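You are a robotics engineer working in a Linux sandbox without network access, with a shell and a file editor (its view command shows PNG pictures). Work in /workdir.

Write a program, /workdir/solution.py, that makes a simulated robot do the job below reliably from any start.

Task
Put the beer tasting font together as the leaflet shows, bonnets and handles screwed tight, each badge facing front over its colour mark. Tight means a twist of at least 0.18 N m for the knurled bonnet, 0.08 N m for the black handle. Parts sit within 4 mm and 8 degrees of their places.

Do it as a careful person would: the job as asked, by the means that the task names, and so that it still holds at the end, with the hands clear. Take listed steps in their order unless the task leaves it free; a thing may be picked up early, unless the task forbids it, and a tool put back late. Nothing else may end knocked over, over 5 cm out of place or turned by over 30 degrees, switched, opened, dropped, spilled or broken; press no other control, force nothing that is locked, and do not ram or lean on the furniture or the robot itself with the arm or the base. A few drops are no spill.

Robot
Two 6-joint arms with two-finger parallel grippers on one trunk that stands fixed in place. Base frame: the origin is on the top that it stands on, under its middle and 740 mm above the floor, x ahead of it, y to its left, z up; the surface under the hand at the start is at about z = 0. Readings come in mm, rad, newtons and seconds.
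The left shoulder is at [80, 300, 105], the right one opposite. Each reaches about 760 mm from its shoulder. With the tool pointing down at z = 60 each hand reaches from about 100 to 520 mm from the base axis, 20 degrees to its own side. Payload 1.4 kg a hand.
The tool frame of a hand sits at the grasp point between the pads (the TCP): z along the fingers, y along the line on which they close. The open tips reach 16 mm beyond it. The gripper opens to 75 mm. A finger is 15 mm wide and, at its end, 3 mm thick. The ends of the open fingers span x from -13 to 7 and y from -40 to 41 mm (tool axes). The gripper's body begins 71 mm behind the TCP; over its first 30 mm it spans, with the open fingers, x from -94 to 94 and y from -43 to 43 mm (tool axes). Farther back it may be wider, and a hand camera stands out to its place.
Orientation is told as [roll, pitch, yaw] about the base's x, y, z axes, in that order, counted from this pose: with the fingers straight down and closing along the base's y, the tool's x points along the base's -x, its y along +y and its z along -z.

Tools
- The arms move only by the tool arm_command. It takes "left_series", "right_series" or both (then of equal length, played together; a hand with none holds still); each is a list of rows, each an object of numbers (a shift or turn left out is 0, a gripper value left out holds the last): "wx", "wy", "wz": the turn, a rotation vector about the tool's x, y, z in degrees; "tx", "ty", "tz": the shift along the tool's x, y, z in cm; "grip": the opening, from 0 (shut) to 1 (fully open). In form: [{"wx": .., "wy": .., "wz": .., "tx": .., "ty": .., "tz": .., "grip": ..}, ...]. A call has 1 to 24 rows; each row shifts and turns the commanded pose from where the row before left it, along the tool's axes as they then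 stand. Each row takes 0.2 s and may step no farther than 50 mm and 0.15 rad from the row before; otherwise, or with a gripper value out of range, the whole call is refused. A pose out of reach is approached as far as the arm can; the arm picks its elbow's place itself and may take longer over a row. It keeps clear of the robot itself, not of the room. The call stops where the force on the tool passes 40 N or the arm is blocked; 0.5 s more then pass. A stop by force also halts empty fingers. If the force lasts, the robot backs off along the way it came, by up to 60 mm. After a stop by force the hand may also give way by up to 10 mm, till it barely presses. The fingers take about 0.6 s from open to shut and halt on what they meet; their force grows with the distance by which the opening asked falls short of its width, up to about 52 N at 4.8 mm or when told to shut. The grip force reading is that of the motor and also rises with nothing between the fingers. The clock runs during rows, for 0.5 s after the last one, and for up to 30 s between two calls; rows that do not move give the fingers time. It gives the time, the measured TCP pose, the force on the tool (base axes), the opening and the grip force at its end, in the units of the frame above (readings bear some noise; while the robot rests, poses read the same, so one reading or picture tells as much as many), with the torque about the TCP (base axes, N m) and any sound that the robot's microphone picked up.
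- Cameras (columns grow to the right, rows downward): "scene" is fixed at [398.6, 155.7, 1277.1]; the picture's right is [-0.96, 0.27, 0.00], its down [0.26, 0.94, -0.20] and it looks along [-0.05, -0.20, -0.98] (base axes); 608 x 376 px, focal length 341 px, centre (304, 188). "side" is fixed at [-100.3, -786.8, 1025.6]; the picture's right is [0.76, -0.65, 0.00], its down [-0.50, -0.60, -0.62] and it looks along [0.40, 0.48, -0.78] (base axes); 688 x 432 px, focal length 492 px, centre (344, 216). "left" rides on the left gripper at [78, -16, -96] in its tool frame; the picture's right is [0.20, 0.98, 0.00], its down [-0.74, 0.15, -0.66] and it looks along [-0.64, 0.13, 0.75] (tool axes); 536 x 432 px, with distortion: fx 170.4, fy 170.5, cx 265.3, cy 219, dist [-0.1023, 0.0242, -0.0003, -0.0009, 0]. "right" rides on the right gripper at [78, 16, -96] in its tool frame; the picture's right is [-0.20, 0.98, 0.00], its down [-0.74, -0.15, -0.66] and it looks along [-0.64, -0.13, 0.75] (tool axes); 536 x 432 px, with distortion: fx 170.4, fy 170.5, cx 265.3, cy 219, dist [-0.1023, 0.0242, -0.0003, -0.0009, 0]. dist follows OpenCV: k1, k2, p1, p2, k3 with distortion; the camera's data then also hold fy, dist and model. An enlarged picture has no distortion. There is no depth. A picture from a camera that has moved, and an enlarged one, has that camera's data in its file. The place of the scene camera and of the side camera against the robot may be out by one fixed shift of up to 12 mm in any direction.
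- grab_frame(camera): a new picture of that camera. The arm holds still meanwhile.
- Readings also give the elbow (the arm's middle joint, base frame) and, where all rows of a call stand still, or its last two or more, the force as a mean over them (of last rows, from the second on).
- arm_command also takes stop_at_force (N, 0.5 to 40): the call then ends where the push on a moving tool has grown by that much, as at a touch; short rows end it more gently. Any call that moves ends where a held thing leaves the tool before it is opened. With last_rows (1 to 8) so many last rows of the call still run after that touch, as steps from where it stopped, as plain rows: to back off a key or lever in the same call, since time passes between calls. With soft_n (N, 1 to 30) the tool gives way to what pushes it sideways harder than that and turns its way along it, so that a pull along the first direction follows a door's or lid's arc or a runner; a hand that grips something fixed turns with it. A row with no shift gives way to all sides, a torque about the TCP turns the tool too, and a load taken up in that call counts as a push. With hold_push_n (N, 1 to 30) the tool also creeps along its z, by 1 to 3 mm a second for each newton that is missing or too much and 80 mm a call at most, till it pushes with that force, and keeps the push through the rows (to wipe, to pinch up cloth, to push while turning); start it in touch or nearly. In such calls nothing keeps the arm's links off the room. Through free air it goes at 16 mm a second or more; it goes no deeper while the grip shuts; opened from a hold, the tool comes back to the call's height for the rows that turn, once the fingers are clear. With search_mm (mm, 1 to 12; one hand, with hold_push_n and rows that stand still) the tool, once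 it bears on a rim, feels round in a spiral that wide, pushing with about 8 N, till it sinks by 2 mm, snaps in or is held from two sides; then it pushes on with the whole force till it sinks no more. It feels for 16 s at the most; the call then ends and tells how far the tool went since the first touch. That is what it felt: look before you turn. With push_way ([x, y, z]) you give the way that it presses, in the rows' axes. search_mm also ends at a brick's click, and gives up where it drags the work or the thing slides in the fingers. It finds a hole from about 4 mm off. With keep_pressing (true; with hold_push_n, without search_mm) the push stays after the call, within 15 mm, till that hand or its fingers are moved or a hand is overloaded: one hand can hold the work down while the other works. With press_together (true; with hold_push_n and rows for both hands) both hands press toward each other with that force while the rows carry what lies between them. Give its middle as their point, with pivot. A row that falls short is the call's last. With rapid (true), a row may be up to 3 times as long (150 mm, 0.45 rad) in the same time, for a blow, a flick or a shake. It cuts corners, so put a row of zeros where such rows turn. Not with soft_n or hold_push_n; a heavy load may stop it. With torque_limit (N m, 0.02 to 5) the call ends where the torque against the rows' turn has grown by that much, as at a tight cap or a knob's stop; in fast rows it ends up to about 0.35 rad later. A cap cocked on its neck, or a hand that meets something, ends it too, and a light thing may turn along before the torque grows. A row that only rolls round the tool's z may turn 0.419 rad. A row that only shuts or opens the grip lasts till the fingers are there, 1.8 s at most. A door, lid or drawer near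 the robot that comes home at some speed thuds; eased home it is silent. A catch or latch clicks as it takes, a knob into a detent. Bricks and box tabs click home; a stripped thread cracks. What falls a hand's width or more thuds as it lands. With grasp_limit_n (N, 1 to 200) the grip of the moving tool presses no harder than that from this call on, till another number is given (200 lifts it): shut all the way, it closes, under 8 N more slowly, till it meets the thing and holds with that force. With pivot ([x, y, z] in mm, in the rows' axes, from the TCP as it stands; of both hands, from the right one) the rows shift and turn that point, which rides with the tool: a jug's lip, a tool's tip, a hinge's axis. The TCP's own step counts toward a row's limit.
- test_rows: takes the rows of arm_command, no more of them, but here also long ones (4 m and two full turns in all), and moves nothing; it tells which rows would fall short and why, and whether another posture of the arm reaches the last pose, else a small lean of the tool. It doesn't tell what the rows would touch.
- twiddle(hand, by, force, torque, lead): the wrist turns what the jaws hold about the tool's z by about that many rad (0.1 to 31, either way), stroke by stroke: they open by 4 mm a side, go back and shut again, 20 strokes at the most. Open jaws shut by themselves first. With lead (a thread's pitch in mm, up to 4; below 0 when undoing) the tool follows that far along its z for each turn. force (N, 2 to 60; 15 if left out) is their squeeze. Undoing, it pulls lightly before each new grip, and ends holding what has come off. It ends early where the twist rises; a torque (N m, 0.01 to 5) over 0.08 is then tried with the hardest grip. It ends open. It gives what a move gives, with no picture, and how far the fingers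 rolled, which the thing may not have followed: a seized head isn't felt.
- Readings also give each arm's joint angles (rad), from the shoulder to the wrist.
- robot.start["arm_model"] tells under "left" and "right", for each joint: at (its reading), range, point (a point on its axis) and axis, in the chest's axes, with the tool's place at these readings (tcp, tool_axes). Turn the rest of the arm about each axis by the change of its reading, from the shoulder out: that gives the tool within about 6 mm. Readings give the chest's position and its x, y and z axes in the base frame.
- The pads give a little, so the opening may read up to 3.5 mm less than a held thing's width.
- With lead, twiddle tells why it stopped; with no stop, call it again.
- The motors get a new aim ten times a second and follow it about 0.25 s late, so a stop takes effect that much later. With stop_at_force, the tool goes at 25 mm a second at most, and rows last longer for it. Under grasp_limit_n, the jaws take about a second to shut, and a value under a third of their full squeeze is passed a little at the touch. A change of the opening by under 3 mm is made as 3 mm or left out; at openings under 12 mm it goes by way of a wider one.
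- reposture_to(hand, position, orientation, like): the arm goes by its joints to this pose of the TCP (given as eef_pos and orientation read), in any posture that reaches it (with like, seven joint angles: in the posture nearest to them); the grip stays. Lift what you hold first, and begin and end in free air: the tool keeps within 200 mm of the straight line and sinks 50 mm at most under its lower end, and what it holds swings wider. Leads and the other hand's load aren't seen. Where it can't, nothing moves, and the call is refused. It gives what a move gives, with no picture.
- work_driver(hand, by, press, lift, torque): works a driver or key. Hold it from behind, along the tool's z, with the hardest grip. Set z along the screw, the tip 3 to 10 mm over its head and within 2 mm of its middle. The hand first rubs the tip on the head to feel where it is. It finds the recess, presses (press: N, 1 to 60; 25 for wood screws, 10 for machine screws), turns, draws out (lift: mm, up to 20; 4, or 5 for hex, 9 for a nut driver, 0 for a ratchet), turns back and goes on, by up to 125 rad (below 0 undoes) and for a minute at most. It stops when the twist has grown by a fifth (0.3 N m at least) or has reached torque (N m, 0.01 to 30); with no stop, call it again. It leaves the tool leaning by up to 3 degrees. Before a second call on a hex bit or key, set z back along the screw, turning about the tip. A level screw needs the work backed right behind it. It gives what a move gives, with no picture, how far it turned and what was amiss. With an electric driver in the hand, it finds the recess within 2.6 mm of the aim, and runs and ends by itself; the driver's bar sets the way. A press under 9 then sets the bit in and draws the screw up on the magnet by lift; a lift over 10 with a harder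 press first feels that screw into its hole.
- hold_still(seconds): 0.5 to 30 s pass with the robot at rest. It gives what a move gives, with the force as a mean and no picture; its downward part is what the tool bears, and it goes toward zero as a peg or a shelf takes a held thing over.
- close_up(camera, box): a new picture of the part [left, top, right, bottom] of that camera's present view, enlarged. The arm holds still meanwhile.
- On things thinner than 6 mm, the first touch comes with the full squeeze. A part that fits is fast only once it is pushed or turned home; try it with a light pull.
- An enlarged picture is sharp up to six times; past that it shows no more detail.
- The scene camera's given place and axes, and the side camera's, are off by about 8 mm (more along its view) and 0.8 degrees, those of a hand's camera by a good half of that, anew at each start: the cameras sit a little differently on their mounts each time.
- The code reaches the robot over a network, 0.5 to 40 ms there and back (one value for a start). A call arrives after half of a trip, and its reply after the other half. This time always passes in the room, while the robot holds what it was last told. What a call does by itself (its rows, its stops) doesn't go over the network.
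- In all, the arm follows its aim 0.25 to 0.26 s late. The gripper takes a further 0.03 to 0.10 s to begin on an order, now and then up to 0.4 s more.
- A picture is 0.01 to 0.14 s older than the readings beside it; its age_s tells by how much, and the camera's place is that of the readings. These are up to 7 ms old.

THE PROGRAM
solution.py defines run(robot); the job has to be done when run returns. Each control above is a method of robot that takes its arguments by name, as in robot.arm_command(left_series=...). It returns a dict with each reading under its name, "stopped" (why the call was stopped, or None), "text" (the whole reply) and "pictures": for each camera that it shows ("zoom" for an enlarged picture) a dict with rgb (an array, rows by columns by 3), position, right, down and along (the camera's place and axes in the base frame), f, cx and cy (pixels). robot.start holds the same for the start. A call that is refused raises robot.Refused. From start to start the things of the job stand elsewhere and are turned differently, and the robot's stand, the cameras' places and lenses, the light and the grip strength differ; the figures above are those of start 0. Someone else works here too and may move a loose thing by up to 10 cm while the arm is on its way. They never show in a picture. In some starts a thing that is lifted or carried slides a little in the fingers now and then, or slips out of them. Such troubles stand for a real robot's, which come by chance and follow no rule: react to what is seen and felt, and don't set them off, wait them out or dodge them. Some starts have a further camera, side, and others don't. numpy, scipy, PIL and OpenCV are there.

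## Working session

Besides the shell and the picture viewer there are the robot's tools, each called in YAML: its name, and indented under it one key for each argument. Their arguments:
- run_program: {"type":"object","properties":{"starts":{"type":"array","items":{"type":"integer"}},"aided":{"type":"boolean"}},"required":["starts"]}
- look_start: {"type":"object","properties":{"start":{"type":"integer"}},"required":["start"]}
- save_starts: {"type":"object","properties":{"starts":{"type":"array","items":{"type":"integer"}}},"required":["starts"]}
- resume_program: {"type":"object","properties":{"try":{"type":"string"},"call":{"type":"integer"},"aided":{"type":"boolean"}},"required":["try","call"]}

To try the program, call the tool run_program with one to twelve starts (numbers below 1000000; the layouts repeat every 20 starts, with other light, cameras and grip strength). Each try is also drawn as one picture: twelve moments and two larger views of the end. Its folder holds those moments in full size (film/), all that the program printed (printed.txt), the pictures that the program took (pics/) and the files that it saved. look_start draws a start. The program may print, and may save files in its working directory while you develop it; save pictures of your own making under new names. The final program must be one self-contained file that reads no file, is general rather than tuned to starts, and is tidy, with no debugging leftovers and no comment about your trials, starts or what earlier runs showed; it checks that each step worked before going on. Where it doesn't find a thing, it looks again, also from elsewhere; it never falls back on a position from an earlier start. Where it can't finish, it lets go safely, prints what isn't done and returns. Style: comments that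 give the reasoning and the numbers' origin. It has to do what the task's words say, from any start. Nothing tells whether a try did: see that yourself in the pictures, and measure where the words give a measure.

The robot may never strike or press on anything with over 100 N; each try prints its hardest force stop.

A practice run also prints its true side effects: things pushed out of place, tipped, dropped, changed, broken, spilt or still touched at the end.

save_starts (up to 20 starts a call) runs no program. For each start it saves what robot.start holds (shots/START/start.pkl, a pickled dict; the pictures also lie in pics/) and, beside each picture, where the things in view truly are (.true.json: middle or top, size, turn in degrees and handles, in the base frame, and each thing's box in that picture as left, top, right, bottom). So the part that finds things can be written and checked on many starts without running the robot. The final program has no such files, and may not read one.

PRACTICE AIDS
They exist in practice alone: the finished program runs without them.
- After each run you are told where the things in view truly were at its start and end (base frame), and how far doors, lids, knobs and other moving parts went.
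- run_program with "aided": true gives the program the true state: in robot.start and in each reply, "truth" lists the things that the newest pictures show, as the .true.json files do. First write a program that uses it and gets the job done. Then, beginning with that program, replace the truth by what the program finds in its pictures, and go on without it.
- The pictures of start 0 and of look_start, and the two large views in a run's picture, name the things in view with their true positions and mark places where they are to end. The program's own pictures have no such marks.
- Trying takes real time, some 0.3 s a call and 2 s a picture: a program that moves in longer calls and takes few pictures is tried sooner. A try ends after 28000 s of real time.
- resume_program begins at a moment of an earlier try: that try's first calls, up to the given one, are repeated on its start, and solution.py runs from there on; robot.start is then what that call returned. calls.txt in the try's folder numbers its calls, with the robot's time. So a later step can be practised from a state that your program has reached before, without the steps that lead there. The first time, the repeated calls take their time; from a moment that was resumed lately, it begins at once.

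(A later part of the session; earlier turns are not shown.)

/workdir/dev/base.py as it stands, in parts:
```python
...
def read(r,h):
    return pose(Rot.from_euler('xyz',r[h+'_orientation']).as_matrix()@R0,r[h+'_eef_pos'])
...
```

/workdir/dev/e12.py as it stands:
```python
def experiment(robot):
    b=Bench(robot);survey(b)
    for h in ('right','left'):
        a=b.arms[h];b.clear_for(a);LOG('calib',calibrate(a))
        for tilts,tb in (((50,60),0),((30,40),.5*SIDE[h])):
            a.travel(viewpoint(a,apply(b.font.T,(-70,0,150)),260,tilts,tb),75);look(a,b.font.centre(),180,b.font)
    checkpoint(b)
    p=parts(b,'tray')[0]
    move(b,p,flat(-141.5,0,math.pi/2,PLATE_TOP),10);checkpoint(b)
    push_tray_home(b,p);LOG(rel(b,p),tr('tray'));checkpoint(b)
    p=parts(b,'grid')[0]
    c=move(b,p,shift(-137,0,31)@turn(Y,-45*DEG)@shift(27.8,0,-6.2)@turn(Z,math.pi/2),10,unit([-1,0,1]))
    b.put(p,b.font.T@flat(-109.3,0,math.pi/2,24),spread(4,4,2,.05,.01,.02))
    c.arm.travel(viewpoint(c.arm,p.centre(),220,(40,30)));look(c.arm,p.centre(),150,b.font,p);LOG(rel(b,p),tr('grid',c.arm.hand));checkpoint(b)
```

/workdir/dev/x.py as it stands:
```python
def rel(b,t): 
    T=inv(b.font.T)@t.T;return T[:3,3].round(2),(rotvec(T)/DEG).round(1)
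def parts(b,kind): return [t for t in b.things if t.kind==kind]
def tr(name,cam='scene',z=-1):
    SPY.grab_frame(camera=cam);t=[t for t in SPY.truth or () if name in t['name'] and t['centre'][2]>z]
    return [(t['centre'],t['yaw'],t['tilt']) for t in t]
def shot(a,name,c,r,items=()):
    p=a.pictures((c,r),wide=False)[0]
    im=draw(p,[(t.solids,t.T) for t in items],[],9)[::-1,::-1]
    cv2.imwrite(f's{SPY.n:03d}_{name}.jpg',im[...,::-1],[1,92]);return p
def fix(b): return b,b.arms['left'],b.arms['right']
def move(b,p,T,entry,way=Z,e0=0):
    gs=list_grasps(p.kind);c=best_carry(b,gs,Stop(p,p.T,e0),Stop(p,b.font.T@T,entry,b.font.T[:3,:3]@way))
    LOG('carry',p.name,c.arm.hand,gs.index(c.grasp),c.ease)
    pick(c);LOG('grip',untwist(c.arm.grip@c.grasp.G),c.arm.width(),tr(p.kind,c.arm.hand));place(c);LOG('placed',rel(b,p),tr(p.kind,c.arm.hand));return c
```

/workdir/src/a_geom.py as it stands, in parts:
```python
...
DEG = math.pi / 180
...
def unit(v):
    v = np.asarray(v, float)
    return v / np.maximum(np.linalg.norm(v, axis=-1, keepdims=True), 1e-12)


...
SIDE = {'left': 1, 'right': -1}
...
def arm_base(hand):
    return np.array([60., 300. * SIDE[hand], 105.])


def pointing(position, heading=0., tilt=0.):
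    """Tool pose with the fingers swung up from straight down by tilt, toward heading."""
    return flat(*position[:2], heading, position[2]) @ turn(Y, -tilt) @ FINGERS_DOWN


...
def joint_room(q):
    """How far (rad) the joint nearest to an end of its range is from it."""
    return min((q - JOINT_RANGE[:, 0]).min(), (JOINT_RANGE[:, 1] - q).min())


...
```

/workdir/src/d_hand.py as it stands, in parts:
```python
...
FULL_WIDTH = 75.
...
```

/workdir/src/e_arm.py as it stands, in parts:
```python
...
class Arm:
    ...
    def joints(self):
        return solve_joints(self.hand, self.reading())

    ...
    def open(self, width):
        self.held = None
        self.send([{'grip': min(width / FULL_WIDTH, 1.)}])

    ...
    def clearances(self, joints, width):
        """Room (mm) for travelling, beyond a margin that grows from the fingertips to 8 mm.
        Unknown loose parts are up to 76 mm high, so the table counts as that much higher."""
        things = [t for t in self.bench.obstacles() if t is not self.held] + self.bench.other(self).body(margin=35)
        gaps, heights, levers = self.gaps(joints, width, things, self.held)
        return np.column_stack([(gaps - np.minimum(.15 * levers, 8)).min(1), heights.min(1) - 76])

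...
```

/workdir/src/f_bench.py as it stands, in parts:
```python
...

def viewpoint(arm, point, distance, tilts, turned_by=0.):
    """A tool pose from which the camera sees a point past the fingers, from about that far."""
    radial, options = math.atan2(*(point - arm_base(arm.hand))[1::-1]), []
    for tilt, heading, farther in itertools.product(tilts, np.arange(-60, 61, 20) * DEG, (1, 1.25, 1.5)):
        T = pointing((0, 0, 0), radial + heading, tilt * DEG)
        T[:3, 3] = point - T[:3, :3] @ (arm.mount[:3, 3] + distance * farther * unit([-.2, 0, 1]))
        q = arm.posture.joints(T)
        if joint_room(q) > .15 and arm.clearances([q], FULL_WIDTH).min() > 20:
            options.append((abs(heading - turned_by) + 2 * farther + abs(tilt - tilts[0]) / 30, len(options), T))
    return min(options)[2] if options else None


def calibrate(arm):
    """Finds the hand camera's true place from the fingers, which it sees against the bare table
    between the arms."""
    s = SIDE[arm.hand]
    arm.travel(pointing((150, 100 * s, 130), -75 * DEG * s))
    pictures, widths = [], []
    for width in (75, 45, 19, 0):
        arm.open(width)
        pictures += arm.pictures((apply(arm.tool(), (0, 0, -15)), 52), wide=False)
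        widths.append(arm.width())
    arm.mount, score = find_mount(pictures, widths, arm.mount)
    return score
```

```bash
cd /workdir; cat runs/022_start0/log.txt | cut -c1-200; ls runs/022_start0
```

```text
[10] fit 1 scene font 0.79 342 x [ -2.54 -19.49   6.39] [ 0.02 -0.23  1.54] sd [0.61 1.38 5.15]
[10] fit 2 side font 0.82 440 x [ -2.68 -11.64  -0.63] [0.05 0.35 0.16] sd [1.66 2.45 3.45]
[10] fit 3 scene leaflet 0.59 91 x [-35.86  13.2   -0.18] [-0.2   0.05  3.1 ] sd [1.62 1.66 2.38]
[10] fit 4 scene leaflet 0.56 90 x [ -14.54 -134.13   -1.52] [ 0.12  0.11 -5.49] sd [2.06 2.21 3.  ]
[10] fit 5 scene parts board 0.85 368 x [5.51 2.78 0.19] [ 0.01  0.   -2.14] sd [0.78 0.55 0.93]
[10] fit 6 scene handle board 0.82 220 x [ 2.52  2.14 -0.28] [ 0.01 -0.    0.23] sd [0.79 0.65 1.23]
[10] fit 7 scene tray 0.88 186 x [-0.74 -3.15 -0.24] [-0.02 -0.    0.54] sd [1.29 0.75 1.19]
[10] fit 8 scene grid 0.83 288 x [ 3.63 -2.19  0.08] [0.   0.01 2.04] sd [1.1  0.67 1.71]
[20] calib 0.5232624784506298
[23] fit 9 right font 0.75 440 x [ 10.78 -13.74   6.57] [ 0.65 -0.82 -2.33] sd [0.44 0.54 0.49]
[26] fit 10 right font 0.77 449 x [1.61 3.97 1.69] [ 0.28 -0.36  0.22] sd [0.38 0.43 0.47]
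[38] calib 0.6552896151600592
[41] fit 11 left font 0.71 402 x [ -6.96 -25.67   8.31] [-3.7   1.76  1.74] sd [0.38 0.8  0.54]
[41] Traceback (most recent call last):
  File "solution.py", line 1588, in run
    try: (globals().get('experiment') or real_run)(SPY)
         ~~~~~~~~~~~~~~~~~~~~~~~~~~~~~~~~~~~~~~~~~^^^^^
  File "solution.py", line 1611, in experiment
    a.travel(viewpoint(a,apply(b.font.T,(-70,0,150)),260,tilts,tb),75);look(a,b.font.centre(),180,b.font)
    ~~~~~~~~^^^^^^^^^^^^^^^^^^^^^^^^^^^^^^^^^^^^^^^^^^^^^^^^^^^^^^^^^^
  File "solution.py", line 979, in travel
    goal, self.drift = self.posture.joints(T), np.zeros(6)
                       ~~~~~~~~~~~~~~~~~~~^^^
  File "solution.py", line 760, in joints
    q = want = solve_joints(self.hand, inv(self.base()) @ T @ inv(twist(self.x[self.TOOL])))
                                       ~~~~~~~~~~~~~~~~~^~~
ValueError: matmul: Input operand 1 does not have enough dimensions (has 0, gufunc core with signature (n?,k),(k,m?)->(n?,m?) requires 1)

calls.pkl
calls.txt
film
film.png
fits
log.txt
pics
printed.txt
solution.py
```

```bash
cd /workdir; python - <<'E'
s=open('src/f_bench.py').read()
a=s.index("def viewpoint");b=s.index("def calibrate")
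s=s[:a]+'''def viewpoint(arm, point, distance, tilt, turned_by=0.):
    """A free tool pose from which the camera sees a point past the fingers: as near as may be
    to the given distance, tilt, and heading off the arm's own direction. None if there is none."""
    radial = math.atan2(*(point - arm_base(arm.hand))[1::-1])
    options = itertools.product(np.arange(0, 71, 10) * DEG, np.arange(-80, 81, 20) * DEG, (1, 1.25, 1.5, 1.9))
    for t, heading, farther in sorted(options, key=lambda o: 1.5 * abs(o[0] - tilt) + abs(o[1] - turned_by) + 2 * o[2]):
        T = pointing((0, 0, 0), radial + heading, t)
        T[:3, 3] = point - T[:3, :3] @ (arm.mount[:3, 3] + distance * farther * unit([-.2, 0, 1]))
        q = arm.posture.joints(T)
        if joint_room(q) > .15 and arm.clearances([q], FULL_WIDTH).min() > 20:
            return T
    return None


'''+s[b:]
open('src/f_bench.py','w').write(s)
s=open('dev/e12.py').read()
s=s.replace("((50,60),0),((30,40),.5*SIDE[h])","(55*DEG,0),(40*DEG,.6*SIDE[h])").replace("220,(40,30)","220,35*DEG")
open('dev/e12.py','w').write(s)
E
./mk dev/x.py dev/e12.py
```

```text
(no output)
```

run_program:
  starts: [0]
  aided: true

```text
start 0: the program ran to its end; ended at 150 s after 112 calls; force stops 0; side effects: none; picture: runs/023_start0/film.png
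truly, at the start (base frame, mm): ball pin middle [359.0, 50.0, 43.0], turned -86.0 degrees; nylon washer middle [357.0, 95.0, 21.0], turned -86.0 degrees; yellow beer badge middle [338.0, -428.0, 48.0], turned -89.0 degrees; ball pin middle [434.0, 55.0, 43.0], turned -86.0 degrees; nylon washer middle [432.0, 100.0, 21.0], turned -86.0 degrees; blue beer badge middle [413.0, -427.0, 48.0], turned -89.0 degrees; ball pin middle [509.0, 60.0, 43.0], turned -86.0 degrees; nylon washer middle [506.0, 105.0, 21.0], turned -86.0 degrees; red beer badge middle [263.0, -429.0, 48.0], turned -89.0 degrees; narrow drip tray middle [361.0, 325.0, 11.0], turned 136.0 degrees; drip grid middle [372.0, -618.0, 7.0], turned -114.0 degrees; knurled bonnet middle [354.0, 139.0, 18.0], turned -86.0 degrees; black handle middle [262.0, -356.0, 48.0], turned -89.0 degrees; knurled bonnet middle [411.0, 161.0, 18.0], turned -167.0 degrees; black handle middle [337.0, -355.0, 48.0], turned -89.0 degrees; knurled bonnet middle [504.0, 149.0, 18.0], turned -86.0 degrees
truly, at the end (base frame, mm): ball pin middle [359.0, 50.0, 43.0], turned -86.0 degrees; nylon washer middle [357.0, 95.0, 21.0], turned -86.0 degrees; yellow beer badge middle [338.0, -428.0, 48.0], turned -89.0 degrees; ball pin middle [434.0, 55.0, 43.0], turned -86.0 degrees; nylon washer middle [432.0, 100.0, 21.0], turned -86.0 degrees; blue beer badge middle [413.0, -427.0, 48.0], turned -89.0 degrees; ball pin middle [509.0, 60.0, 43.0], turned -86.0 degrees; red beer badge middle [263.0, -429.0, 48.0], turned -89.0 degrees; narrow drip tray middle [335.0, -148.0, 24.0], turned 90.0 degrees; drip grid middle [310.0, -637.0, 7.0], turned -122.0 degrees; knurled bonnet middle [354.0, 139.0, 18.0], turned -86.0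 degrees; black handle middle [262.0, -356.0, 48.0], turned -89.0 degrees; knurled bonnet middle [411.0, 161.0, 18.0], turned -167.0 degrees; black handle middle [337.0, -355.0, 48.0], turned -89.0 degrees; knurled bonnet middle [504.0, 149.0, 18.0], turned -86.0 degrees; black handle middle [412.0, -354.0, 48.0], turned -89.0 degrees
olution.py", line 1619, in experiment
    c=move(b,p,shift(-137,0,31)@turn(Y,-45*DEG)@shift(27.8,0,-6.2)@turn(Z,math.pi/2),10,unit([-1,0,1]))
  File "solution.py", line 1607, in move
    pick(c);LOG('grip',untwist(c.arm.grip@c.grasp.G),c.arm.width(),tr(p.kind,c.arm.hand));place(c);LOG('placed',rel(b,p),tr(p.kind,c.arm.hand));return c
    ~~~~^^^
  File "solution.py", line 1443, in pick
    reach_for(arm, part, grasp)
    ~~~~~~~~~^^^^^^^^^^^^^^^^^^
  File "solution.py", line 1420, in reach_for
    raise Lost(f'the {part.name} is not where it was')
<run_path>.Lost: the grid is not where it was
```

```bash
cd /workdir; cat runs/023_start0/log.txt | cut -c1-200 | tail -n +9; ls runs/023_start0
```

```text
[20] calib 0.5203141110936431
[23] fit 9 right font 0.76 446 x [ 10.62 -13.86   7.21] [ 0.63 -0.82 -2.32] sd [0.43 0.5  0.49]
[26] fit 10 right font 0.77 450 x [1.89 3.85 1.45] [ 0.25 -0.39  0.23] sd [0.38 0.43 0.47]
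[38] calib 0.6526039139438778
[41] fit 11 left font 0.71 408 x [ -6.92 -26.14   8.88] [-3.8   1.84  1.68] sd [0.38 0.71 0.52]
[44] fit 12 left font 0.74 417 x [-3.4  -2.39 -1.37] [-0.05  0.25 -0.22] sd [0.39 0.49 0.46]
[44] checkpoint 44
[44] carry tray left 4 0.20101253219966692
[47] fit 13 left tray 0.73 137 x [-2.   -7.7  -4.96] [-0.72  0.32 -0.87] sd [2.8  0.42 1.16]
[50] fit 14 left tray 0.70 175 x [ 0.47 -0.51  0.7 ] [ 0.08  0.24 -0.04] sd [3.4  0.27 0.51]
[53] fit 15 left tray 0.65 171 x [0.37 0.18 0.18] [-0.1   0.02  0.4 ] sd [3.42 0.23 0.39]
[62] fit 16 left tray 0.87 138 x [0.05 0.27 0.99] [ 0.23  0.39 -0.36] sd [1.52 0.29 0.39]
[63] grip [-0.42  0.11 -0.81 -0.    0.01  0.01] 2.4 [([355.0, 325.0, 70.0], 136.0, 3)]
[67] fit 17 left font 0.77 119 x [ 0.15 -0.   -0.53] [-0.    0.04 -0.02] sd [0.23 0.44 0.37]
[67] fit 18 left tray 0.74 80 x [ 0.31  0.06 -0.02] [ 0.1  -0.4  -0.41] sd [1.52 0.29 0.38]
[76] over [ 0.07 -0.64 15.61]
[78] fit 19 left font 0.79 177 x [-0.15 -0.38  0.18] [-0.14  0.05  0.04] sd [0.21 0.33 0.32]
[78] fit 20 left tray 0.78 77 x [ 0.27 -0.06 -2.04] [-0.11 -0.44 -0.31] sd [1.52 0.31 0.37]
[87] over [-0.18 -0.36 15.79]
[88] down 7.0 [ 0.1  -0.16  6.89] [1.1, -1.4, 0.1]
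[89] down -2.0 [ 0.42 -0.08  3.97] [1.8, -3.8, 3.2]
[90] wiggle 1.5 [0.84 0.19 3.8 ] [-1.4, 1.1, 0.2]
[91] wiggle 3 [2.28 0.45 3.19] [-1.8, 2.4, 1.0]
[94] placed (array([-139.23,    0.47,   11.39]), array([  0.5,  -0.3, -89.7])) [([307.0, -147.0, 24.0], 91.0, 2)]
[94] checkpoint 94
[94] push 0.6386392466350544 left 0.0 42.0
[97] fit 21 left font 0.65 176 x [-1.6  -2.16  1.11] [-0.2  -0.26 -0.2 ] sd [0.59 0.47 0.44]
[97] fit 22 left tray 0.38 132 x [-0.25 -0.08 -0.  ] [-0.02  0.02  0.02] sd [0.94 0.61 0.34]
[100] pushed [ 1.26  0.9  -0.87] [-3.8, 10.5, -1.3]
[103] fit 23 left font 0.47 130 x [-0.18 -0.04 -0.09] [ 0.01 -0.03 -0.01] sd [0.49 0.43 0.42]
[103] fit 24 left tray 0.44 148 x [ 0.44 -2.33  0.23] [0.02 0.05 0.26] sd [0.93 0.78 0.32]
[104] (array([-106.88,    0.43,    8.35]), array([-0. ,  0.1, 90.3])) [([335.0, -148.0, 24.0], 90.0, 2)]
[104] checkpoint 104
[104] carry grid right 3 0.9264238039215056
[109] fit 25 right grid 0.82 229 x [-0.62  0.05  0.3 ] [-0.05 -0.15  0.61] sd [2.07 0.27 1.26]
[112] fit 26 right grid 0.14 57 x [ 0.15 -1.19  0.03] [0.   0.03 0.01] sd [3.88 0.68 1.43]
[112] Traceback (most recent call last):
  File "solution.py", line 1590, in run
    try: (globals().get('experiment') or real_run)(SPY)
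         ~~~~~~~~~~~~~~~~~~~~~~~~~~~~~~~~~~~~~~~~~^^^^^
  File "solution.py", line 1619, in experiment
    c=move(b,p,shift(-137,0,31)@turn(Y,-45*DEG)@shift(27.8,0,-6.2)@turn(Z,math.pi/2),10,unit([-1,0,1]))
  File "solution.py", line 1607, in move
    pick(c);LOG('grip',untwist(c.arm.grip@c.grasp.G),c.arm.width(),tr(p.kind,c.arm.hand));place(c);LOG('placed',rel(b,p),tr(p.kind,c.arm.hand));return c
    ~~~~^^^
  File "solution.py", line 1443, in pick
    reach_for(arm, part, grasp)
    ~~~~~~~~~^^^^^^^^^^^^^^^^^^
  File "solution.py", line 1420, in reach_for
    raise Lost(f'the {part.name} is not where it was')
<run_path>.Lost: the grid is not where it was

calls.pkl
calls.txt
ck104.pkl
ck44.pkl
ck94.pkl
film
film.png
fits
log.txt
pics
printed.txt
solution.py
```

```bash
cd /workdir/runs/023_start0/fits; python - <<'E'
from PIL import Image
import glob
fs=[glob.glob(f'{n:03d}_*.jpg')[0] for n in (13,19,20,22)]
W=Image.new('RGB',(1072*2,432*2))
for k,f in enumerate(fs): W.paste(Image.open(f),(k%2*1072,k//2*432))
W.resize((1608,648),Image.LANCZOS).save('/tmp/a.png')
E
cat > /workdir/vf <<'E'
#!/usr/bin/env python3
# vf RUN scale n n n ... : fits side by side
import sys,glob
from PIL import Image,ImageDraw
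run,sc=sys.argv[1],float(sys.argv[2]);d=glob.glob(f'/workdir/runs/{run}*')[0];ims=[]
for n in sys.argv[3:]:
    z=n.endswith('z');f=glob.glob(f'{d}/fits/{int(n.rstrip("z")):03d}_*.jpg')[0];i=Image.open(f)
    if z and i.width>700: i=i.crop((i.width-536,0,i.width,i.height))
    i=i.resize((int(i.width*sc),int(i.height*sc)),Image.LANCZOS);ImageDraw.Draw(i).text((2,2),f.split('/')[-1],fill=(255,255,0));ims.append(i)
x=y=h=0;pos=[];wd=0
for i in ims:
    if x+i.width>1620 and x: x=0;y+=h;h=0
    pos.append((x,y));x+=i.width;h=max(h,i.height);wd=max(wd,x)
W=Image.new('RGB',(wd,y+h))
for i,p in zip(ims,pos): W.paste(i,p)
W.save('/tmp/a.png')
E
chmod +x /workdir/vf
```

```text
(no output)
```

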